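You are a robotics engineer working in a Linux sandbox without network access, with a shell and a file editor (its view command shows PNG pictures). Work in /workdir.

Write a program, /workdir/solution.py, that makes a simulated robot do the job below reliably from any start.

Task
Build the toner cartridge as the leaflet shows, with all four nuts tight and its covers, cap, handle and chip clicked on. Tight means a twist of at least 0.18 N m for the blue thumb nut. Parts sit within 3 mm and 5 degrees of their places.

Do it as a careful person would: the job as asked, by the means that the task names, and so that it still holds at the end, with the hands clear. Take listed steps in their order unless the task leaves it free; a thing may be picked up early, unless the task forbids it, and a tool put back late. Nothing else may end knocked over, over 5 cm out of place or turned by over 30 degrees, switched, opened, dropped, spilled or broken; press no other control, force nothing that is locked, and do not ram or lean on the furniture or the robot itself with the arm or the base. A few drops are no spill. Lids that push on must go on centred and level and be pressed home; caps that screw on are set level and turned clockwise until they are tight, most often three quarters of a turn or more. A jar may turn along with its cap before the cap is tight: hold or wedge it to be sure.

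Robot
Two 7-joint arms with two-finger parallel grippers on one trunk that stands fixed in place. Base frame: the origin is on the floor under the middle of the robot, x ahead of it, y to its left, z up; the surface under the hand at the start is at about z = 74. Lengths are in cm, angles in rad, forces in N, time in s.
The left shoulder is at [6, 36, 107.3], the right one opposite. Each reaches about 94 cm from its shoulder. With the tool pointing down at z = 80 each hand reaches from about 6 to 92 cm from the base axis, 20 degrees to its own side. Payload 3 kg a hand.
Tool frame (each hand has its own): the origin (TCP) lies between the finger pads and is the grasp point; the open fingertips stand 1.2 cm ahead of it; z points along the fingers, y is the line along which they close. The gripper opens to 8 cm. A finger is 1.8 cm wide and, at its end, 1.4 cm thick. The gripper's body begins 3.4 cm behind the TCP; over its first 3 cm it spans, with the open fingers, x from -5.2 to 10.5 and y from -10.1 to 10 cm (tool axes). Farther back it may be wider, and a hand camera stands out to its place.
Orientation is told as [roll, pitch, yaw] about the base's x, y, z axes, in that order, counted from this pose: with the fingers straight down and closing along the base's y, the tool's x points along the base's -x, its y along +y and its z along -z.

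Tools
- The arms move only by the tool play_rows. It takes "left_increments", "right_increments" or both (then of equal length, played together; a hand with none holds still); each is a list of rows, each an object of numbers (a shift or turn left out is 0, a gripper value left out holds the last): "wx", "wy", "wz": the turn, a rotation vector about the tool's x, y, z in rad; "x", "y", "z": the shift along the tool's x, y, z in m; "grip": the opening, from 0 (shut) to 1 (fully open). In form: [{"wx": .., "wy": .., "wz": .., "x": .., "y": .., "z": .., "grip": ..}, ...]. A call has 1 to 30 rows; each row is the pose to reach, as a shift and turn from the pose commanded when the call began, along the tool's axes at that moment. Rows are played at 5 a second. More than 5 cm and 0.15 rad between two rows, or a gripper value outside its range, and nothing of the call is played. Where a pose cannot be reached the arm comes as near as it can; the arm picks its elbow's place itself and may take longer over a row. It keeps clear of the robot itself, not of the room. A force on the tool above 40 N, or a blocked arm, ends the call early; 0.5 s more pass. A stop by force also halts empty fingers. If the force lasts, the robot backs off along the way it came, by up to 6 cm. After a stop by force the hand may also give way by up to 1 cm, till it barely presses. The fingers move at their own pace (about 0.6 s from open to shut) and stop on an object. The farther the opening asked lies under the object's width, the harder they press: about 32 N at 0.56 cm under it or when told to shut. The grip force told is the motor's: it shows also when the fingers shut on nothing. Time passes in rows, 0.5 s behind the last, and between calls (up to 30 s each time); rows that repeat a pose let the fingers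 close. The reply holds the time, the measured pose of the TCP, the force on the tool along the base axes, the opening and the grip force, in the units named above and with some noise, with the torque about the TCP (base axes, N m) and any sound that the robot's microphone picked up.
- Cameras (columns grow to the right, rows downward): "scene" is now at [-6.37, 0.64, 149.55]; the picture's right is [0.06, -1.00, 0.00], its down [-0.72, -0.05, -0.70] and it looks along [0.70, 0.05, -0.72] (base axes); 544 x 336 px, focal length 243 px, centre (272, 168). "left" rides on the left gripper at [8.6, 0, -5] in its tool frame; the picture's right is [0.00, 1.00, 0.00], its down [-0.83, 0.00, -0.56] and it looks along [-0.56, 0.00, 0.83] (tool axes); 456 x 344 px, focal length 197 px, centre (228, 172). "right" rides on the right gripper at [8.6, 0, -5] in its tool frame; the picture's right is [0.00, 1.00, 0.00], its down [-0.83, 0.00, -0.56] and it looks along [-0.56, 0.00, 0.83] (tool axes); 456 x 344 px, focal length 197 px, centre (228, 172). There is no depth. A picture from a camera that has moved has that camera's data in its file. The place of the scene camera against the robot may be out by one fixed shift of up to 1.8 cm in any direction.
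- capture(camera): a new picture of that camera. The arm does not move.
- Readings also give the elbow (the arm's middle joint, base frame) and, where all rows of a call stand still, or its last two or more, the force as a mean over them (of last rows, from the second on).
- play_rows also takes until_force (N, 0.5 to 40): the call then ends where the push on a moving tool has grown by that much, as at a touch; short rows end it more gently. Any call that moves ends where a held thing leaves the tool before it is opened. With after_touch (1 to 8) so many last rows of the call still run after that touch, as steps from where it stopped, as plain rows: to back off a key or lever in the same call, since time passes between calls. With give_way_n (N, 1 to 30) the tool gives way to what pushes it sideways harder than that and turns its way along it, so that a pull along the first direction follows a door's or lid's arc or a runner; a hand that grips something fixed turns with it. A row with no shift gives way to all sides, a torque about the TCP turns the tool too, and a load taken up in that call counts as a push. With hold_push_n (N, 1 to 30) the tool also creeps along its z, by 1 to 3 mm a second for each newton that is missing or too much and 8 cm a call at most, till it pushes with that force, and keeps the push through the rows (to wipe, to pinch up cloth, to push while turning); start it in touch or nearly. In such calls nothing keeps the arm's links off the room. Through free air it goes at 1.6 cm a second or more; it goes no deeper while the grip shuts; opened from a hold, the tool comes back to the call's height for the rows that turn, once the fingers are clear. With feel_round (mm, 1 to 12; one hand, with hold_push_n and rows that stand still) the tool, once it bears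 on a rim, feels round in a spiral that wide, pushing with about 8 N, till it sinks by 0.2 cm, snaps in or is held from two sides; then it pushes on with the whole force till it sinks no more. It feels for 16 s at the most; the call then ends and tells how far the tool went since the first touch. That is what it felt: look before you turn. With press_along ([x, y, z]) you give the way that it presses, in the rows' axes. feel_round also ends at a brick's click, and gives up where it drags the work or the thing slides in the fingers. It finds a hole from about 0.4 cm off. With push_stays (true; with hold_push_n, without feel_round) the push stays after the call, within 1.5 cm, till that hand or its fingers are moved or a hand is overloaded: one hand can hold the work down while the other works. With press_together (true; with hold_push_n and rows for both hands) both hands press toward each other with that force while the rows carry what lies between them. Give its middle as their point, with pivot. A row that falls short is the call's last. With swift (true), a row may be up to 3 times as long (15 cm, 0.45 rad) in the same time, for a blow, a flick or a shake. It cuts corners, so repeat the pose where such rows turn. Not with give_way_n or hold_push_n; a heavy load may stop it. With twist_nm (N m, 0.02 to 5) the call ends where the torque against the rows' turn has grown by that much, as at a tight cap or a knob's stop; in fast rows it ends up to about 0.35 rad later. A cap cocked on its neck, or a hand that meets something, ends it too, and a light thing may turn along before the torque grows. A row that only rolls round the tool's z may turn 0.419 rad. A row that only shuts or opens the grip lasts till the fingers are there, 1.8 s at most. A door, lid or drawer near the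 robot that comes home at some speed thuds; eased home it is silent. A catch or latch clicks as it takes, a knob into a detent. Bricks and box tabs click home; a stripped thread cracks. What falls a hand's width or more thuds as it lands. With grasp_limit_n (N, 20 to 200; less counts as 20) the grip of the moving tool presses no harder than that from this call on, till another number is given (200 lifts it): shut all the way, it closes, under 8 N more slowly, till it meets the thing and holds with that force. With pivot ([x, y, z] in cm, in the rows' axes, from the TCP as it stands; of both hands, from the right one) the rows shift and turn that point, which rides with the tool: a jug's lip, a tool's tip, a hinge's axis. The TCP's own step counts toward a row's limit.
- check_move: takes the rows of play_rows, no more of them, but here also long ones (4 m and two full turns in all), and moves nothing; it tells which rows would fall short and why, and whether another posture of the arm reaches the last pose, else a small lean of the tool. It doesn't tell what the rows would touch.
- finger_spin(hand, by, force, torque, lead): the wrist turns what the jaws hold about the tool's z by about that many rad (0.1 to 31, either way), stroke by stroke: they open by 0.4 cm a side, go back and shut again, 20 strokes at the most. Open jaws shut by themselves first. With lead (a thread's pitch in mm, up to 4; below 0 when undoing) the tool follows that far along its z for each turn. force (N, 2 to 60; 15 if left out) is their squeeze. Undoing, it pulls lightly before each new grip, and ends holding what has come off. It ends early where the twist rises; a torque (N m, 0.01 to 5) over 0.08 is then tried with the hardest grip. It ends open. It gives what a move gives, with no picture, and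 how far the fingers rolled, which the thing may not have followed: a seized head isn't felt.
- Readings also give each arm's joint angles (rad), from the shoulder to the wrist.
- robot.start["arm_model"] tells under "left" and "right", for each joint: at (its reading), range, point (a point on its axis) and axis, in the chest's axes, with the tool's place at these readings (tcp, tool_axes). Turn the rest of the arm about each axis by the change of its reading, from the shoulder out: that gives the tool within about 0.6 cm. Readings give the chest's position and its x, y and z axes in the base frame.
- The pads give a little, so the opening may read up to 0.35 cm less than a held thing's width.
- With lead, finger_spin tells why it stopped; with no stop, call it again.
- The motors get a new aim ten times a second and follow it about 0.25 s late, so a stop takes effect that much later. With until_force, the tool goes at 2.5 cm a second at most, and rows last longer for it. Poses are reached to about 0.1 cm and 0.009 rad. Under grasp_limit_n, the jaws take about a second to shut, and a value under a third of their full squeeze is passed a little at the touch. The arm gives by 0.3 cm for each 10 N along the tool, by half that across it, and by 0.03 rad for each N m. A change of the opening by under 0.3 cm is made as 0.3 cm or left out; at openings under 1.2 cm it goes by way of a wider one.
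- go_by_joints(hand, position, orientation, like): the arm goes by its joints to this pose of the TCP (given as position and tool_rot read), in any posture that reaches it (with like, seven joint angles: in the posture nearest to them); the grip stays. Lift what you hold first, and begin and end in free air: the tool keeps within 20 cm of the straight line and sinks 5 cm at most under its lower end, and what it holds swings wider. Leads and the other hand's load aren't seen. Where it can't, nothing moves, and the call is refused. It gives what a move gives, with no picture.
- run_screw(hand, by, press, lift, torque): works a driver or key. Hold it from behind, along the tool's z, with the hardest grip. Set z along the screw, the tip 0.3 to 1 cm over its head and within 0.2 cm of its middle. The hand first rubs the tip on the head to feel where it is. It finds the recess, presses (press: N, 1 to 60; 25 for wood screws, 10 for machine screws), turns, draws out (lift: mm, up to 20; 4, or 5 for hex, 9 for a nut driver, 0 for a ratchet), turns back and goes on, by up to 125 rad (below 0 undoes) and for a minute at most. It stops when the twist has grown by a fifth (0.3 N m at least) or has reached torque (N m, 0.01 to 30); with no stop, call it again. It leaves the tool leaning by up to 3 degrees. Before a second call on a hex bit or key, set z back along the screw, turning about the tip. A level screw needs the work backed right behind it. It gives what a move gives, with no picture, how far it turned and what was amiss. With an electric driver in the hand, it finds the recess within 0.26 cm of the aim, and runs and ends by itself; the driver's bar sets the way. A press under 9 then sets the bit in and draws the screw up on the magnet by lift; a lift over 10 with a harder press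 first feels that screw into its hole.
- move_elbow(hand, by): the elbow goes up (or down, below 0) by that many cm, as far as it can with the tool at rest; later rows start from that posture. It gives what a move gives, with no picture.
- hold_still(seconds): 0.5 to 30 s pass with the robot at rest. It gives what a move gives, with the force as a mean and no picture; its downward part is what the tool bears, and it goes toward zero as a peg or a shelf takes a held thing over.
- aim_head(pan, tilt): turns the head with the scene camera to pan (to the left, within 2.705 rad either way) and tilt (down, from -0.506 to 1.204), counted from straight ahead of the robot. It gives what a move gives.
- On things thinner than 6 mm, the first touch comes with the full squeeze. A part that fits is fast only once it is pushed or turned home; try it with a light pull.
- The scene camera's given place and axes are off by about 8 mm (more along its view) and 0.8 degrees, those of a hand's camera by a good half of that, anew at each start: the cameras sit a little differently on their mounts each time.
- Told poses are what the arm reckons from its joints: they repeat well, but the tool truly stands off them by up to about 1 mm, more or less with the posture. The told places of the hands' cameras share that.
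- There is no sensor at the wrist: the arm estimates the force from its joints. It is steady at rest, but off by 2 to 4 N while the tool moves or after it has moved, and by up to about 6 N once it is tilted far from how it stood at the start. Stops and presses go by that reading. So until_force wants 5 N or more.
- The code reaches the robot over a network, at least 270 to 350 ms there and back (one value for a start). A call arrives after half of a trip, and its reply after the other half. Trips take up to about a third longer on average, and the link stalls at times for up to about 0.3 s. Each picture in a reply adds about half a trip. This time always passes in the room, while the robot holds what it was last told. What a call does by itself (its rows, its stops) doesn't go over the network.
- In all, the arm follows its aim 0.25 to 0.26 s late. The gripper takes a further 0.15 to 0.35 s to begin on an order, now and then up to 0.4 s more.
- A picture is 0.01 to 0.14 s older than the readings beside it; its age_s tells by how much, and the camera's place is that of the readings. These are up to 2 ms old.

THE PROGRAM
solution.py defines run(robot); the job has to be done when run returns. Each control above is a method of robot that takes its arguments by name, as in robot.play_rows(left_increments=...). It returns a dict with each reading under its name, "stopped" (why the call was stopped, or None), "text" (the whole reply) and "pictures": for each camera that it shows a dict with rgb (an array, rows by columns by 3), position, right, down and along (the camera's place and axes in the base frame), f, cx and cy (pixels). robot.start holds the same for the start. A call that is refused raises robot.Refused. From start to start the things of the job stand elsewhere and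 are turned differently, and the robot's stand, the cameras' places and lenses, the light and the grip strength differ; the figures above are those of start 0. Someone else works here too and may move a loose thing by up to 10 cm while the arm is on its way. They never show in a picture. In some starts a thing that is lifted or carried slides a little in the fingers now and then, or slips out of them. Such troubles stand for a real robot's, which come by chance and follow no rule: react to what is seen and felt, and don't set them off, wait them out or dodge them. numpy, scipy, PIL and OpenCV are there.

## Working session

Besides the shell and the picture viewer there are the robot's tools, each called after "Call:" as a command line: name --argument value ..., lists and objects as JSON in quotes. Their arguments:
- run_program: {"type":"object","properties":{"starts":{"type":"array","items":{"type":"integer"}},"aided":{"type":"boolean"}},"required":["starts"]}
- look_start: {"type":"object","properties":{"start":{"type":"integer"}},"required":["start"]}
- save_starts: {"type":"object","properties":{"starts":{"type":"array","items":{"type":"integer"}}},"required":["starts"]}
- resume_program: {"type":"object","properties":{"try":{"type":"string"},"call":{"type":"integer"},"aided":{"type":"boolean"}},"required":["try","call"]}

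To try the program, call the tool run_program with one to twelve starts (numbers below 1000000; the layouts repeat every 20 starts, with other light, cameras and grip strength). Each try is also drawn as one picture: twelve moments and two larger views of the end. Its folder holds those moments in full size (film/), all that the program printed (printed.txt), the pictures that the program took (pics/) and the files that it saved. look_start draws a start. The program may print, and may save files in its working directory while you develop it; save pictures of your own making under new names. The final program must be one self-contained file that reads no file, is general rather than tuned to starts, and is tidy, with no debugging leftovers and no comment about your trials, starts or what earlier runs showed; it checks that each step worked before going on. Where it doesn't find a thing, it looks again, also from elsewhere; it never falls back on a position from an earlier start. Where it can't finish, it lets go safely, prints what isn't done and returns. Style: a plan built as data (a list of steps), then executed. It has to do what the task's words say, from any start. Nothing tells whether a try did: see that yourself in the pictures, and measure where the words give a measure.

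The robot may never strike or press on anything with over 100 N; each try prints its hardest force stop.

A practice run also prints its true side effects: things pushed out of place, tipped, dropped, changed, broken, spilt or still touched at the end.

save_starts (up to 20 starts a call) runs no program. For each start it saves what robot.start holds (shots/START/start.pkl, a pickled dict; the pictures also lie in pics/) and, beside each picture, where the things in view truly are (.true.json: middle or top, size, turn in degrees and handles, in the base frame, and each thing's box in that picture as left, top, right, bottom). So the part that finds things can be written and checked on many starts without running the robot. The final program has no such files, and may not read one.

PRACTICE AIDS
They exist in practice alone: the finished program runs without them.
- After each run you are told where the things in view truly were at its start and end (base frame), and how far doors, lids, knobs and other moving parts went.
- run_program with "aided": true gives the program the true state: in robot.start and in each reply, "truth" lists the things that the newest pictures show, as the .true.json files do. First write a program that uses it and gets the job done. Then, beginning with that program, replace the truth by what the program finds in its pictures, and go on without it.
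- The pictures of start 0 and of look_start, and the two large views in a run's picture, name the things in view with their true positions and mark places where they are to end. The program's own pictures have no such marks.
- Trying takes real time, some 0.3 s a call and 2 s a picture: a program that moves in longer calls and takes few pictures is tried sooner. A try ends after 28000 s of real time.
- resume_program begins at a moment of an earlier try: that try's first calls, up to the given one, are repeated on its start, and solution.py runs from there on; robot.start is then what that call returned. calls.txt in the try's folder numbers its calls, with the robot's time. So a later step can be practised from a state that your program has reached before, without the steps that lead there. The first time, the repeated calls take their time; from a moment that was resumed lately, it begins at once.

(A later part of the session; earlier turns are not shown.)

Call:
run_program --starts '[60,63,69,75]' --aided true

```text
start 60: the program ran to its end; ended at 1269 s after 588 calls; force stops 0; side effects: none; picture: runs/032_start60/film.png
truly, at the start (base frame, cm): cartridge housing middle [71.5, 7.8, 76.9], turned -88.0 degrees; toner auger middle [64.0, 51.3, 76.6], turned 4.0 degrees; supply roller middle [64.4, 46.1, 76.6], turned 4.0 degrees; developer roller middle [64.7, 40.9, 76.6], turned 4.0 degrees; imaging drum middle [65.1, 35.5, 76.6], turned 4.0 degrees; charge roller middle [65.5, 30.3, 76.6], turned 4.0 degrees; metering bar middle [64.0, -29.9, 75.8], turned 4.0 degrees; bearing bar middle [56.4, -36.1, 75.9], turned -86.0 degrees; bearing bar middle [72.4, -34.9, 75.9], turned -86.0 degrees; hopper lid middle [62.9, -14.7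, 76.3], turned 4.0 degrees; drum guard middle [63.5, -22.6, 76.5], turned 4.0 degrees; blue thumb nut middle [57.2, 17.9, 75.3], turned -91.0 degrees; blue thumb nut middle [58.7, 6.3, 75.3], turned 8.0 degrees; blue thumb nut middle [57.1, 11.9, 75.3], turned -91.0 degrees; blue thumb nut middle [51.8, 0.2, 75.3], turned 23.0 degrees; filler cap middle [52.0, 5.7, 75.3], turned -149.0 degrees
truly, at the end (base frame, cm): cartridge housing middle [71.5, 8.3, 76.9], turned -86.0 degrees; developer roller middle [73.8, 8.4, 76.4], turned 94.0 degrees; imaging drum middle [76.1, 8.6, 76.2], turned -86.0 degrees; metering bar middle [71.1, 8.3, 77.9], turned -86.0 degrees; bearing bar middle [73.5, -4.9, 78.2], turned -86.0 degrees; bearing bar middle [71.7, 21.7, 78.2], turned -86.0 degrees; hopper lid middle [66.9, 8.0, 78.0], turned -86.0 degrees; drum guard middle [77.5, 8.7, 78.6], turned -86.0 degrees; blue thumb nut middle [69.0, 21.4, 79.3], turned -138.0 degrees; blue thumb nut middle [70.6, 2.0, 78.9], turned -98.0 degrees; blue thumb nut middle [69.7, 14.4, 78.9], turned -137.0 degrees; blue thumb nut middle [70.8, -5.1, 79.3], turned -17.0 degrees; filler cap middle [67.7, -0.8, 78.8], turned -147.0 degrees; carrying handle middle [67.1, 8.0, 79.4], turned 94.0 degrees; counter chip middle [62.9, 17.2, 76.3], turned -87.0 degrees; roller board middle [64.7, 41.0, 75.4], turned -86.0 degrees
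END 1263.2 []

start 63: the program ran to its end; ended at 1320 s after 589 calls; force stops 0; side effects: none; picture: runs/032_start63/film.png
truly, at the start (base frame, cm): cartridge housing middle [70.2, 4.8, 76.9], turned -90.0 degrees; toner auger middle [64.9, 50.1, 76.6], turned 0.0 degrees; supply roller middle [64.9, 44.9, 76.6], turned 0.0 degrees; developer roller middle [64.9, 39.7, 76.6], turned 0.0 degrees; imaging drum middle [64.9, 34.3, 76.6], turned 0.0 degrees; charge roller middle [64.9, 29.1, 76.6], turned 0.0 degrees; metering bar middle [67.0, -30.6, 75.8], turned 0.0 degrees; bearing bar middle [59.0, -36.2, 75.9], turned -90.0 degrees; bearing bar middle [75.0, -36.2, 75.9], turned -90.0 degrees; hopper lid middle [67.0, -15.3, 76.3], turned 0.0 degrees; drum guard middle [67.0, -23.2, 76.5], turned 0.0 degrees; blue thumb nut middle [57.4, 17.7, 75.3], turned -90.0 degrees; blue thumb nut middle [57.4, 5.7, 75.3], turned -90.0 degrees; blue thumb nut middle [57.4, 11.7, 75.3], turned -90.0 degrees; blue thumb nut middle [53.0, 12.2, 75.3], turned 139.0 degrees; filler cap middle [52.6, -3.8, 75.3], turned -146.0 degrees
truly, at the end (base frame, cm): cartridge housing middle [70.3, 4.5, 76.9], turned -91.0 degrees; developer roller middle [72.5, 4.4, 76.4], turned 89.0 degrees; imaging drum middle [74.9, 4.4, 76.2], turned 89.0 degrees; metering bar middle [69.9, 4.5, 77.9], turned -91.0 degrees; bearing bar middle [71.2, -8.9, 78.2], turned -90.0 degrees; bearing bar middle [71.5, 17.8, 78.2], turned -91.0 degrees; hopper lid middle [65.7, 4.5, 78.0], turned -91.0 degrees; drum guard middle [76.3, 4.4, 78.6], turned -91.0 degrees; blue thumb nut middle [68.9, 17.8, 79.3], turned 99.0 degrees; filler cap middle [65.7, -4.3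, 78.8], turned -145.0 degrees; carrying handle middle [65.8, 4.5, 79.4], turned -91.0 degrees; counter chip middle [62.4, 14.1, 76.3], turned 88.0 degrees; roller board middle [64.9, 39.7, 75.4], turned -90.0 degrees; cover board middle [67.0, -25.4, 74.7], turned -90.0 degrees
  the lid slipped out of the fingers
  the metering slipped out of the fingers
END 1314.1 []

start 69: the program ran to its end; ended at 1789 s after 886 calls; force stops 12, the hardest at 44 N; side effects: none; picture: runs/032_start69/film.png
truly, at the start (base frame, cm): cartridge housing middle [75.8, 3.7, 76.9], turned -89.0 degrees; toner auger middle [69.2, 46.5, 76.6], turned -1.0 degrees; supply roller middle [69.1, 41.3, 76.6], turned -1.0 degrees; developer roller middle [69.0, 36.1, 76.6], turned -1.0 degrees; imaging drum middle [68.9, 30.7, 76.6], turned -1.0 degrees; charge roller middle [68.9, 25.5, 76.6], turned -1.0 degrees; metering bar middle [71.3, -34.6, 75.8], turned -1.0 degrees; bearing bar middle [63.2, -40.1, 75.9], turned -91.0 degrees; bearing bar middle [79.2, -40.4, 75.9], turned -91.0 degrees; hopper lid middle [71.6, -19.4, 76.3], turned -1.0 degrees; drum guard middle [71.5, -27.3, 76.5], turned -1.0 degrees; blue thumb nut middle [62.4, 12.7, 75.3], turned -90.0 degrees; blue thumb nut middle [62.4, 0.7, 75.3], turned -90.0 degrees; blue thumb nut middle [62.4, 6.7, 75.3], turned -90.0 degrees; blue thumb nut middle [62.4, -5.3, 75.3], turned -90.0 degrees; filler cap middle [56.4, -9.4, 75.3], turned -115.0 degrees
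truly, at the end (base frame, cm): cartridge housing middle [75.3, 4.1, 76.9], turned -89.0 degrees; developer roller middle [77.6, 4.2, 76.4], turned 91.0 degrees; imaging drum middle [79.9, 4.2, 76.2], turned 91.0 degrees; metering bar middle [74.9, 4.0, 77.9], turned -89.0 degrees; bearing bar middle [76.6, -9.1, 78.2], turned -90.0 degrees; bearing bar middle [76.3, 17.5, 78.2], turned -90.0 degrees; hopper lid middle [70.7, 4.1, 78.0], turned -90.0 degrees; drum guard middle [81.3, 4.2, 78.6], turned -89.0 degrees; blue thumb nut middle [73.9, 10.3, 78.9], turned -128.0 degrees; blue thumb nut middle [73.9, -9.2, 79.3], turned -129.0 degrees; blue thumb nut middle [73.6, 17.4, 79.3], turned -140.0 degrees; blue thumb nut middle [74.0, -2.1, 78.9], turned 131.0 degrees; filler cap middle [70.9, -4.7, 78.8], turned -87.0 degrees; carrying handle middle [70.8, 4.1, 79.4], turned -90.0 degrees; counter chip middle [67.2, 13.5, 76.3], turned -90.0 degrees; roller board middle [69.0, 36.1, 75.4], turned -91.0 degrees
  the drum would not go on
  the drum would not go on
Could not lay in the drum: the drum could not be brought to its place.
  the drum would not go on
  the fingers did not close on the cap
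END 1783.0 []

start 75: the program ran to its end; ended at 1217 s after 569 calls; force stops 0; side effects: none; picture: runs/032_start75/film.png
truly, at the start (base frame, cm): cartridge housing middle [71.9, 5.5, 76.9], turned -88.0 degrees; toner auger middle [65.7, 45.8, 76.6], turned 1.0 degrees; supply roller middle [65.8, 40.6, 76.6], turned 1.0 degrees; developer roller middle [65.9, 35.4, 76.6], turned 1.0 degrees; imaging drum middle [66.1, 30.0, 76.6], turned 1.0 degrees; charge roller middle [66.2, 24.8, 76.6], turned 1.0 degrees; metering bar middle [64.8, -35.4, 75.8], turned 5.0 degrees; bearing bar middle [57.2, -41.7, 75.9], turned -85.0 degrees; bearing bar middle [73.2, -40.3, 75.9], turned -85.0 degrees; hopper lid middle [63.5, -20.2, 76.3], turned 5.0 degrees; drum guard middle [64.2, -28.1, 76.5], turned 5.0 degrees; blue thumb nut middle [53.3, 17.3, 75.3], turned 167.0 degrees; blue thumb nut middle [51.6, -9.9, 75.3], turned 92.0 degrees; blue thumb nut middle [55.4, 12.7, 75.3], turned 63.0 degrees; blue thumb nut middle [56.3, -7.3, 75.3], turned -174.0 degrees; filler cap middle [49.1, -4.8, 75.3], turned 80.0 degrees
truly, at the end (base frame, cm): cartridge housing middle [72.6, 5.9, 76.9], turned -89.0 degrees; developer roller middle [74.8, 5.9, 76.4], turned 91.0 degrees; imaging drum middle [77.2, 5.9, 76.2], turned 91.0 degrees; metering bar middle [72.2, 5.9, 77.9], turned -89.0 degrees; bearing bar middle [73.8, -7.4, 78.2], turned -90.0 degrees; bearing bar middle [73.6, 19.2, 78.2], turned -90.0 degrees; hopper lid middle [68.0, 5.8, 78.0], turned -89.0 degrees; drum guard middle [78.6, 5.9, 78.6], turned -89.0 degrees; blue thumb nut middle [70.9, 19.2, 79.3], turned 136.0 degrees; blue thumb nut middle [71.2,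 -7.4, 79.3], turned 52.0 degrees; blue thumb nut middle [71.2, 12.1, 78.9], turned 6.0 degrees; blue thumb nut middle [71.3, -0.3, 78.9], turned 58.0 degrees; filler cap middle [68.2, -3.0, 78.8], turned 62.0 degrees; carrying handle middle [68.1, 5.8, 79.4], turned -89.0 degrees; counter chip middle [64.5, 15.3, 76.4], turned -90.0 degrees; roller board middle [65.9, 35.5, 75.4], turned -89.0 degrees
END 1210.7 []
```

```bash
cd /workdir && cat lg.sh && grep -n "=====" runs/032_start69/log.txt
```

```text
#!/bin/bash
# lg.sh run(18_26) from-step to-step [grep -v pattern]
d=$(ls -d /workdir/runs/$(printf %03d ${1%%_*})_start${1##*_}* | head -1)
awk -v a=$2 -v b=$3 '/=====/{s=$4+0} s>=a && s<=b' $d/log.txt | grep -Ev "${4:-zzzz}" | sed -E "s/\{'twist_nm': 0.45\}/TW/; s/\{'until_force': ([0-9]+)\}/UF\1/; s/ \{\} / /; s/^\[([0-9]+) ([0-9]+)\] */\1|\2 /" | sed -E 's/stopped in row ([0-9]+) \((left|right) hand\): /STOP r\1 /; s/the force on the tool changed by as much.*tool got/force/; s/the torque grew.*/torque/; s/, /,/g; s/-0\.0([],])/0\1/g; s/([[,])0\.0([],])/\10\2/g; s/([[,-])0\./\1./g; s/check_hold/hold/; s/ slant0.00//; s/\[0,0,0\]//' | sed -E "s/'press_along': \[[^]]*\]//; s/'hold_push_n': /HP/; s/; the commanded pose is now the measured one//" | grep -v ' TEXT ' | cut -c1-${W:-190}
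1:[0 0] ===== 0 find the parts (wall 0 cpu 0)
5:[12 32] ===== 1 set the housing within reach (wall 90 cpu 29)
6:[12 32] ===== 2 lay in the auger (wall 90 cpu 30)
23:[33 84] ===== 3 lay in the supply roller (wall 157 cpu 33)
40:[53 118] ===== 4 lay in the developer roller (wall 215 cpu 36)
82:[109 222] ===== 5 lay in the charge roller (wall 386 cpu 50)
99:[130 255] ===== 6 lay in the drum (wall 436 cpu 54)
248:[285 519] ===== 6 lay in the drum (wall 975 cpu 80)
389:[429 755] ===== 7 put on the left bearing bar (wall 1363 cpu 107)
412:[459 806] ===== 8 put on the right bearing bar (wall 1434 cpu 112)
433:[484 846] ===== 9 click on the hopper lid (wall 1491 cpu 116)
459:[515 894] ===== 10 put on the metering bar (wall 1590 cpu 120)
476:[537 935] ===== 11 put on nut 1 (wall 1660 cpu 124)
494:[557 969] ===== 12 put on nut 2 (wall 1718 cpu 130)
512:[578 1003] ===== 13 put on nut 3 (wall 1772 cpu 136)
530:[597 1039] ===== 14 put on nut 4 (wall 1827 cpu 143)
547:[615 1070] ===== 15 tighten nut 1 (wall 1876 cpu 150)
568:[639 1174] ===== 16 tighten nut 2 (wall 2394 cpu 153)
584:[663 1273] ===== 17 tighten nut 3 (wall 2825 cpu 155)
606:[694 1393] ===== 18 tighten nut 4 (wall 3453 cpu 158)
622:[715 1486] ===== 19 click on the drum guard (wall 4001 cpu 160)
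650:[748 1558] ===== 20 click on the chip (wall 4197 cpu 164)
693:[806 1654] ===== 21 click on the handle (wall 4365 cpu 173)
728:[846 1723] ===== 22 click on the cap (wall 4496 cpu 182)
```

View /workdir/runs/032_start69/film.png

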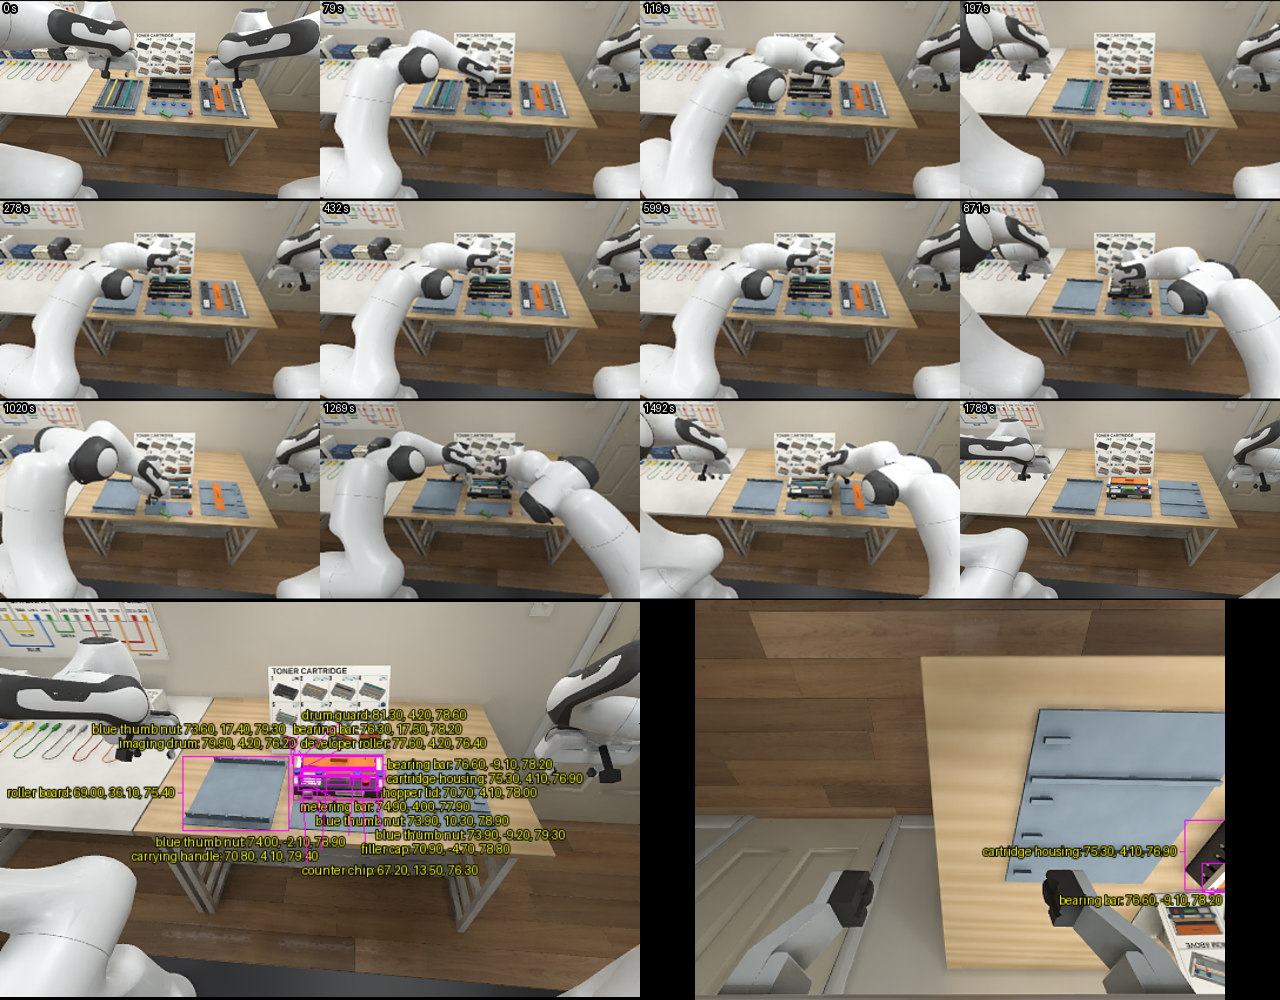

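```bash
cd /workdir && W=200 ./lg.sh 32_69 4 6 | head -170
```

```text
53|118 ===== 4 lay in the developer roller (wall 215 cpu 36)
53|118 route left seat=True c1.21 w2.0 lean[0,.0] tool[73.39,36.15,77.15] to[78.07,3.85,78.06] 
57|127 refind #18 developer True 0.67/0.91 d[.03,.01,.03][0,-.001,.002] at[69.02,36.23,76.41] err[.02,.13,-.19] 
57|127 examine True [33.62,.33,1.54] 
57|127 route left seat=True c1.19 w2.0 lean[0,.0] tool[73.42,36.18,77.38] to[78.07,3.85,78.06] 
59|132 . l UF8 at [73.37,36.17,77.32] F [.8,-.6,1.1] M [-.07,-.04,-.03] op 3.44 0.1   
60|133 take op 1.92 f 35.6 
62|137 hold #19 developer  0.70/0.32 d[-.07,.01,0][0,.002,-.003] at[78.16,3.94,80.97] slant0.01 err[.06,.14,.07] 
62|137 track #20 housing True 0.78/0.39 d[.02,.01,.03][0,-.002,-.001] at[75.82,3.83,76.91] err[.02,.13,.01] 
65|142 hold #21 developer  0.71/0.31 d[-.29,.01,-.02][0,-.008,0] at[78.01,4.15,78.63] slant0.01 err[.01,.45,.03] 
65|142 track #22 housing True 0.70/0.40 d[-.04,.02,.05][0,.001,-.003] at[75.78,3.85,76.96] err[-.02,.15,.06] 
67|144 hold #23 developer  0.68/0.36 d[.01,0,.0][0,-.001,0] at[78.06,3.82,78.64] err[.06,.42,.04] 
67|144 track #24 housing True 0.67/0.44 d[.02,-.02,-.03][0,-.001,0] at[75.79,3.83,76.93] err[-.01,.13,.03] 
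68|147 . l UF7 at [78.02,7.84,78.85] F [1.1,-1.5,-1.9] M [.2,.08,.19] op 1.92 36.1   
69|147 hold #25 developer  0.80/0.26 d[.28,0,.01][0,.01,.001] at[78.08,3.56,78.11] slant0.01 err[.08,.16,.01] 
69|147 put_on True rel[.29,.04,1.77] cpu2.4
75|155 refind #26 housing True 0.78/0.82 d[.02,-.04,-.01][-.001,.001,.003] at[75.82,3.79,76.93] err[.02,.09,.03] 
75|155 refind #27 developer True 0.68/0.52 d[.6,-.17,1.31][-.003,0,.019] at[77.87,3.24,77.65] err[-.13,-.16,.45] cpu1.7
75|155 examine True [.6,1.32,.02] cpu2.5
75|155 route left seat=True c2.93 w2.0 lean[.28,.2] tool[77.96,7.65,78.56] to[78.08,3.81,78.11] 
77|162 . l UF8 at [77.96,7.61,78.53] F [1.7,-.5,1.1] M [-.01,.03,.01] op 3.38 0.0   
78|164 take op 1.74 f 35.9 
80|166 holds  n1 gain 0.00 kept 0.26[.03,-.53,1.9] best 0.57[.04,-.22,1.71] d[-.31,.01,-.18][0,.06,-.01] 
80|166 hold #28 developer  0.68/0.52 d[0,0,.0] at[78.03,3.75,81.1] err[.03,-.35,1.9] 
80|166 track #29 housing True 0.79/0.42 d[-.34,0,-.01][0,-.002,.006] at[75.48,3.78,76.92] err[.08,.08,.02] 
83|170 hold #30 developer  0.68/0.52 d[0,0,.0][0,0,.0] at[77.75,3.86,78.6] err[.05,-.14,1.2] 
83|170 track #31 housing True 0.82/0.42 d[-.04,.06,-.03][.001,.002,.003] at[75.44,3.83,76.89] err[.04,.13,-.01] 
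85|174 . l UF7 at [77.62,8.22,79.22] F [.1,-.3,3.7] M [0,.07,.06] op 1.64 36.0   
86|174 holds  n1 gain 0.29 kept 0.42[-.03,-.01,1.03] best 0.91[-.06,.14,.54] d[-.15,-.03,-.48][0,.02,0] 
88|178 holds #33 n2 gain 0.10 kept 0.54[-.03,.12,.99] best 0.75[-.02,.14,.67] d[-.02,.01,-.32][0,-.01,0] 
89|183 hold #32 developer  0.68/0.52 d[0,.0,0][0,0,.0] at[77.68,3.83,78.27] slant0.01 err[-.02,-.17,1.07] 
89|183 put_on True rel[.04,-.01,1.98] cpu2.9
95|191 refind #34 housing True 0.81/0.83 d[.04,-.06,.02][-.001,0,0] at[75.48,3.77,76.91] err[-.02,.07,.01] 
95|191 refind #35 developer True 0.69/0.49 d[-.41,.03,.63][.005,0,-.021] at[77.7,4.29,76.92] err[0,.29,-.28] cpu1.5
95|191 examine True [.47,.6,.02] cpu2.3
95|191 stance right seat=False c1.24 w2.0 lean[0] tool[77.69,-6.91,78.89] to[76.27,3.78,73.96] 
100|205 . r UF8 at [77.65,-6.94,78.91] F [-.7,.8,1.3] M [-.01,-.2,.15] op 3.41 0.1   
102|209 . r UF8 at [77.65,-6.34,79.22] F [-1.4,-.8,0] M [.15,-.35,-.1] op 0.0 27.5   
104|212 ease_in None 
109|222 refind #36 housing True 0.78/1.02 d[0,.02,.02][.001,0,.001] at[75.48,3.79,76.93] err[-.02,.09,.03] 
109|222 refind #37 developer True 0.60/0.50 d[-.58,.19,.51][0,.001,-.034] at[77.9,4.39,76.83] err[.2,.39,-.37] 
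109|222 examine True [.59,.49,.03] cpu2.1
109|222 ===== 5 lay in the charge roller (wall 386 cpu 50)
109|222 route left seat=True c1.66 w1.3 lean[0,.2] tool[64.39,25.62,77.2] to[82.04,3.92,78.11] 
113|228 refind #38 charge True 0.65/0.91 d[.08,.04,.08][0,.003,.004] at[68.87,25.56,76.52] err[-.03,.06,-.08] 
113|228 examine True [25.33,.14,1.54] 
113|228 route left seat=True c1.68 w1.3 lean[0,.2] tool[64.47,25.64,77.37] to[82.04,3.92,78.11] 
115|233 . l UF8 at [64.48,25.58,77.45] F [1.3,-1.8,0] M [.12,.03,.09] op 2.7 0.0   
116|235 take op 1.18 f 36.2 
118|239 hold #39 charge  0.84/0.50 d[-.09,.01,.04][0,.005,-.001] at[81.95,3.98,81.2] slant0.20 err[-.05,.18,.1] 
118|239 track #40 housing True 0.59/0.37 d[-.01,.05,.04][0,-.001,-.002] at[75.46,3.84,76.97] err[-.04,.14,.07] 
121|243 hold #41 charge  0.87/0.39 d[0,0,.02] at[82.03,3.91,78.66] slant0.20 err[.03,.21,.06] 
121|243 track #42 housing True 0.58/0.21 d[.02,-.03,-.07][.001,0,-.001] at[75.48,3.81,76.91] err[-.02,.11,.01] 
123|247 . l UF7 at [81.71,8.23,78.84] F [.7,-1.8,-1.4] M [.01,-.15,-.08] op 1.18 36.0   
124|247 hold #43 charge  0.90/0.37 d[0,.01,.04][0,-.003,0] at[81.93,3.92,78.17] slant0.20 err[.03,.12,.07] 
124|247 put_on True rel[0,-.1,1.46] cpu1.6
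130|255 refind #44 housing True 0.69/0.69 d[-.03,-.02,-.02][-.002,.001,.003] at[75.45,3.79,76.89] err[-.05,.09,-.01] 
130|255 refind #45 charge True 0.90/0.93 d[.07,.06,-.07][0,-.011,-.003] at[82.09,3.85,76.64] slant0.01 err[.09,.15,-.16] 
130|255 examine True [.11,.19,.01] cpu1.6
130|255 ===== 6 lay in the drum (wall 436 cpu 54)
130|255 route left seat=True c1.65 w2.4 lean[0,.0] tool[73.32,30.78,77.26] to[80.07,3.88,78.06] 
134|264 refind #46 drum True 0.72/1.01 d[-.05,-.07,.03][0,.003,.004] at[68.87,30.78,76.51] err[-.03,.08,-.09] 
134|264 examine True [29.13,.47,1.53] 
134|264 route left seat=True c1.63 w2.4 lean[0,.0] tool[73.27,30.73,77.37] to[80.07,3.88,78.06] 
138|272 . l UF8 at [73.27,30.8,77.38] F [.4,.6,-.2] M [-.02,-.07,.03] op 3.75 0.2   
139|273 take op 2.33 f 35.9 
141|278 hold #47 drum  0.75/0.44 d[-.11,.01,.01][0,0,.001] at[79.98,4.0,81.1] err[-.02,.1,0] 
141|278 track #48 housing True 0.65/0.19 d[0,.0,.04][.001,-.001,-.002] at[75.46,3.79,76.92] err[-.04,.09,.02] 
143|282 . l at [80.07,8.18,79.66] F [-2.4,1.7,8.2] M [.13,.08,-.03] op 2.33 36.1   
144|282 hold #49 drum  0.80/0.55 d[-.01,.01,.01][0,.001,.001] at[80.18,3.91,78.96] slant0.01 err[-.02,.11,.06] 
144|282 track #50 housing True 0.65/0.15 d[.01,-.02,-.02][-.002,-.001,.001] at[75.47,3.78,76.91] err[-.03,.08,.01] 
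145|284 . l at [80.11,8.16,79.65] F [-.9,1.8,13.0] M [.21,.21,-.04] op 2.33 35.9   
146|286 . l at [80.09,8.15,79.63] F [0,2.2,18.1] M [.27,.33,-.05] op 2.33 36.0   
147|286 hold #51 drum  0.79/0.54 d[0,0,.01][0,-.001,0] at[80.16,3.88,78.9] err[-.04,.18,0] 
147|286 track #52 housing True 0.66/0.13 d[.01,0,.01][0,.001,0] at[75.48,3.78,76.92] err[-.02,.08,.02] 
148|288 . l at [80.02,8.13,79.65] F [.1,2.7,23.2] M [.33,.45,-.12] op 2.33 36.1   
149|290 . l at [80.0,8.14,79.65] F [-3.3,4.0,27.6] M [.3,.56,-.22] op 2.33 35.9   
150|290 hold #53 drum  0.85/0.59 d[.01,0,.0][0,-.002,0] at[80.09,3.86,78.93] err[-.01,.16,.03] 
150|290 track #54 housing True 0.66/0.19 d[.02,-.01,.01][.001,0,0] at[75.49,3.77,76.93] err[-.01,.07,.03] 
151|292 . l at [80.03,8.15,79.63] F [-4.6,4.4,31.5] M [.35,.75,-.13] op 2.33 36.2   
152|293 . l at [80.03,8.13,79.62] F [-3.6,6.6,36.4] M [.38,.83,-.13] op 2.33 35.5   
153|295 . l UF7 at [80.09,8.1,79.66] F [-.8,-.2,5.0] M [.16,.04,.02] op 2.33 35.7 STOP r2 the force on the tool passed its limit at 44 N (the readings are from after the stop)  
154|295 hold #55 drum  0.82/0.57 d[0,0,0] at[80.17,3.83,78.91] slant0.01 err[-.03,.13,.11] 
157|301 refind #56 housing True 0.75/0.67 d[.01,-.04,-.01][0,-.001,0] at[75.5,3.73,76.92] err[0,.03,.02] 
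157|301 oversee  
157|301 put_on False rel[-1.9,-4.26,15.32] cpu3.7
161|310 holds #58 n2 gain -.00 kept 1.45[.06,.22,-.02] best 1.45[.06,.22,-.02] d[0,.0,0] 
162|314 hold #57 drum  0.77/0.68 d[0,.002,0] at[80.16,3.92,80.98] slant0.01 err[.06,.22,-.02] 
162|314 track #59 housing True 0.68/0.27 d[-.04,.06,-.04][0,.0,-.003] at[75.46,3.79,76.88] err[-.04,.09,-.02] 
164|318 . l at [79.97,8.04,79.66] F [-1.5,1.1,7.8] M [.19,.16,.21] op 2.33 36.1   
165|318 hold #60 drum  0.84/0.55 d[.09,-.02,.05][0,-.001,.002] at[80.04,3.76,78.92] err[.04,.16,.02] 
165|318 track #61 housing True 0.64/0.15 d[.02,-.03,.06][-.001,.001,.002] at[75.48,3.77,76.94] err[-.02,.07,.04] 
166|320 . l at [79.99,8.04,79.65] F [-2.5,.3,12.4] M [.2,.27,.22] op 2.33 35.6   
167|321 . l at [80.01,8.06,79.65] F [-3.3,-.8,16.7] M [.21,.28,.11] op 2.33 35.8   
168|321 hold #62 drum  0.82/0.56 d[-.01,-.01,.02][0,0,-.001] at[80.1,3.78,78.93] err[0,.08,.03] 
168|321 track #63 housing True 0.66/0.15 d[0,0,.01][-.001,.001,-.002] at[75.47,3.77,76.94] err[-.03,.07,.04] 
169|324 . l at [80.01,8.05,79.64] F [-1.5,-1.7,20.4] M [.27,.5,.26] op 2.33 36.4   
170|325 . l at [80.04,8.07,79.64] F [-4.8,-2.7,25.3] M [.37,.65,.19] op 2.33 36.2   
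171|325 hold #64 drum  0.83/0.56 d[-.01,0,0][0,.002,0] at[80.11,3.8,78.95] err[.01,.1,.05] 
171|325 track #65 housing True 0.65/0.22 d[.02,.01,-.01][.001,-.001,.001] at[75.49,3.78,76.93] err[-.01,.08,.03] 
172|327 . l at [80.05,8.08,79.64] F [-2.9,-4.3,28.9] M [.36,.71,.22] op 2.33 36.4   
173|329 . l at [80.06,8.07,79.63] F [-4.8,-3.8,33.1] M [.45,.81,.14] op 2.33 35.8   
174|330 . l UF7 at [80.14,8.07,79.66] F [-.5,-.9,3.4] M [.17,-.01,.05] op 2.33 35.7 STOP r3 the force on the tool passed its limit at 43 N (the readings are from after the stop)  
175|330 hold #66 drum  0.78/0.56 d[.01,0,0][0,-.001,-.001] at[80.22,3.8,78.94] err[.02,.1,.04] 
178|336 refind #67 housing True 0.75/0.62 d[.04,0,-.04][.001,-.001,.002] at[75.53,3.78,76.89] err[.03,.08,-.01] 
178|336 oversee  
178|336 put_on False rel[-1.89,-4.28,15.3] cpu4.2
182|346 holds #69 n2 gain -.00 kept 1.48[0,.19,.03] best 1.48[0,.19,.03] d[0,.0,0] 
183|350 hold #68 drum  0.72/0.76 d[0,.0,.03][0,-.003,0] at[80.2,3.89,81.03] err[0,.19,.03] 
183|350 track #70 housing True 0.66/0.27 d[-.05,.01,-.01][-.001,.002,-.002] at[75.48,3.79,76.89] err[-.02,.09,-.01] 
185|353 . l at [80.04,8.2,79.65] F [1.5,3.2,7.9] M [.08,.21,.12] op 2.33 36.1   
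186|353 hold #71 drum  0.85/0.52 d[.02,0,.05][0,.004,0] at[80.13,3.93,78.89] err[.03,.13,-.01] 
186|353 track #72 housing True 0.65/0.17 d[.03,.01,.03][0,-.001,.001] at[75.51,3.8,76.91] err[.01,.1,.01] 
187|356 . l at [80.05,8.19,79.63] F [-.8,5.4,13.1] M [.14,.37,.11] op 2.33 35.6   
188|357 . l at [80.07,8.18,79.64] F [-2.3,6.0,18.3] M [.2,.53,.08] op 2.33 36.0   
189|357 hold #73 drum  0.81/0.54 d[0,0,.01] at[80.15,3.91,78.92] err[.05,.21,.02] 
189|357 track #74 housing True 0.65/0.18 d[0,-.02,0][-.001,0,.001] at[75.52,3.79,76.92] err[.02,.09,.02] 
190|359 . l at [80.06,8.16,79.64] F [-.9,6.1,22.0] M [.25,.59,.06] op 2.33 36.1   
191|361 . l at [80.07,8.16,79.64] F [-3.0,6.3,28.2] M [.39,.77,.15] op 2.33 36.2   
192|361 hold #75 drum  0.79/0.52 d[0,-.001,0] at[80.14,3.88,78.95] slant0.01 err[.04,.18,.05] 
192|361 track #76 housing True 0.65/0.17 d[-.01,0,-.01][.001,0,-.002] at[75.51,3.78,76.91] err[.01,.08,.01] 
193|363 . l at [80.08,8.14,79.64] F [-1.5,6.4,32.0] M [.38,.84,-.04] op 2.33 35.8   
194|364 . l at [80.09,8.14,79.62] F [.3,6.1,36.3] M [.47,1.0,.15] op 2.33 36.2   
195|366 . l UF7 at [80.14,8.11,79.67] F [1.1,-1.0,5.3] M [.09,.29,.09] op 2.33 36.2 STOP r3 the force on the tool passed its limit at 43 N (the readings are from after the stop)  
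196|366 hold #77 drum  0.76/0.53 d[0,.001,0] at[80.21,3.84,78.93] slant0.01 err[.01,.14,.03] 
199|372 refind #78 housing True 0.76/0.67 d[.04,-.05,.03][0,-.001,0] at[75.54,3.73,76.94] err[.04,.03,.04] 
199|372 oversee  
199|372 put_on False rel[-1.87,-4.26,15.27] cpu4.1
202|380 holds  n1 gain 0.10 kept 1.19[-.17,.11,0] best 1.32[-.12,.1,-.11] d[-.04,.01,-.12] 
202|380 hold #79 drum  0.62/0.57 d[.23,0,-.07][0,-.016,-.001] at[68.63,30.81,78.6] slant0.02 err[-.17,.11,0] 
204|384 . l UF7 at [73.34,30.77,77.61] F [1.4,-1.4,1.0] M [.05,.16,.18] op 2.33 36.2   
206|388 set_down None 
206|388 route left seat=True c1.61 w2.4 lean[0,.0] tool[73.25,30.76,77.51] to[80.15,3.81,78.12] 
210|392 refind #80 drum True 0.72/0.99 d[-.12,-.03,-.32][0,.001,.003] at[68.97,30.88,76.43] err[-.03,.18,-.17] 
210|392 examine True [29.28,.43,1.54] 
210|392 route left seat=True c1.66 w2.4 lean[0,.0] tool[73.37,30.8,77.37] to[80.15,3.81,78.12] 
213|398 . l UF8 at [73.44,30.76,77.35] F [.5,-.3,.4] M [.09,-.16,.04] op 3.75 0.1   
214|399 take op 2.33 f 35.8 
216|403 hold #81 drum  0.76/0.51 d[-.13,0,.02][0,-.001,-.001] at[80.11,3.9,80.95] err[.01,.1,-.05] 
216|403 track #82 housing True 0.67/0.26 d[-.07,0,-.03][0,.001,-.001] at[75.48,3.73,76.91] err[-.02,.03,.01] 
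218|408 . l at [80.08,8.15,79.66] F [.5,-.8,10.4] M [.27,.34,.18] op 2.33 36.1   
219|408 hold #83 drum  0.83/0.57 d[0,0,.02][0,-.001,0] at[80.14,3.81,78.98] err[-.06,.11,.08] 
219|408 track #84 housing True 0.63/0.16 d[.02,.03,.03][-.001,.001,.001] at[75.5,3.76,76.94] err[0,.06,.04] 
220|410 . l at [80.08,8.16,79.65] F [1.6,.5,16.1] M [.24,.42,.06] op 2.33 35.6   
221|411 . l at [80.06,8.15,79.67] F [2.7,1.2,19.6] M [.11,.48,-.02] op 2.29 35.9   
222|411 hold #85 drum  0.82/0.57 d[0,.0,.01][0,-.001,0] at[80.13,3.81,79.0] err[-.07,.11,.1] 
222|411 track #86 housing True 0.64/0.19 d[-.01,0,.0][0,0,-.001] at[75.49,3.76,76.94] err[-.01,.06,.04] 
223|414 . l at [80.06,8.15,79.66] F [1.5,.3,25.4] M [.11,.66,.03] op 2.33 35.8   
224|415 . l at [80.08,8.15,79.62] F [-.3,1.2,31.1] M [.26,.7,.08] op 2.33 35.8   
225|415 hold #87 drum  0.84/0.61 d[0,.0,0] at[80.15,3.81,78.95] slant0.01 err[-.05,.11,.05] 
225|415 track #88 housing True 0.65/0.23 d[0,-.01,0][-.001,0,.001] at[75.48,3.75,76.94] err[-.02,.05,.04] 
226|417 . l at [80.08,8.15,79.64] F [0,1.9,35.5] M [.37,.8,.09] op 2.33 35.8   
227|419 . l at [80.16,8.22,79.66] F [.7,.2,4.4] M [.06,.19,.13] op 2.33 35.8 STOP r2 the force on the tool passed its limit at 40 N (the readings are from after the stop)  
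228|420 . l UF7 at [80.15,8.22,79.66] F [1.3,-.9,2.4] M [.03,.06,.1] op 2.33 36.3 STOP r3 force  
229|420 hold #89 drum  0.76/0.60 d[0,.001,0] at[80.22,3.89,78.98] err[.02,.19,.08] 
232|426 refind #90 housing True 0.75/0.59 d[-.01,.01,-.01][.002,-.001,.002] at[75.47,3.76,76.93] err[-.03,.06,.03] 
232|426 oversee  cpu1.6
232|426 put_on False rel[-1.77,-4.16,15.37] cpu4.4
236|437 holds #92 n2 gain 0.01 kept 1.44[-.02,.19,0] best 1.44[-.02,.19,0] d[0,0,0] 
237|442 hold #91 drum  0.74/0.70 d[0,.0,-.01][0,.001,0] at[80.08,3.89,81.0] slant0.01 err[-.02,.19,0] 
237|442 track #93 housing True 0.67/0.29 d[-.02,.01,-.02][.001,0,-.002] at[75.45,3.77,76.91] err[-.05,.07,.01] 
239|445 . l at [80.01,8.24,79.66] F [-.3,1.5,11.7] M [.32,.45,-.02] op 2.33 36.1   
240|445 hold #94 drum  0.83/0.56 d[-.01,0,.01][0,.0,0] at[80.07,3.91,78.95] slant0.01 err[-.03,.11,.05] 
240|445 track #95 housing True 0.65/0.20 d[.01,-.01,.01][0,.001,.002] at[75.46,3.76,76.92] err[-.04,.06,.02] 
241|448 . l at [80.04,8.26,79.65] F [-1.7,2.2,17.5] M [.41,.57,0] op 2.33 36.5   
242|449 . l at [80.04,8.25,79.64] F [-1.3,4.1,21.6] M [.46,.66,-.03] op 2.33 35.9   
243|449 hold #96 drum  0.84/0.58 d[0,0,.01] at[80.13,3.92,78.96] err[.03,.12,.06] 
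243|449 track #97 housing True 0.64/0.18 d[-.02,-.01,.01][-.001,.001,-.001] at[75.45,3.76,76.93] err[-.05,.06,.03] 
244|451 . l at [80.05,8.25,79.65] F [-1.6,5.5,27.3] M [.56,.75,-.06] op 2.33 36.0   
245|452 . l at [80.05,8.2,79.62] F [0,5.6,33.0] M [.6,.91,-.01] op 2.33 35.6   
```

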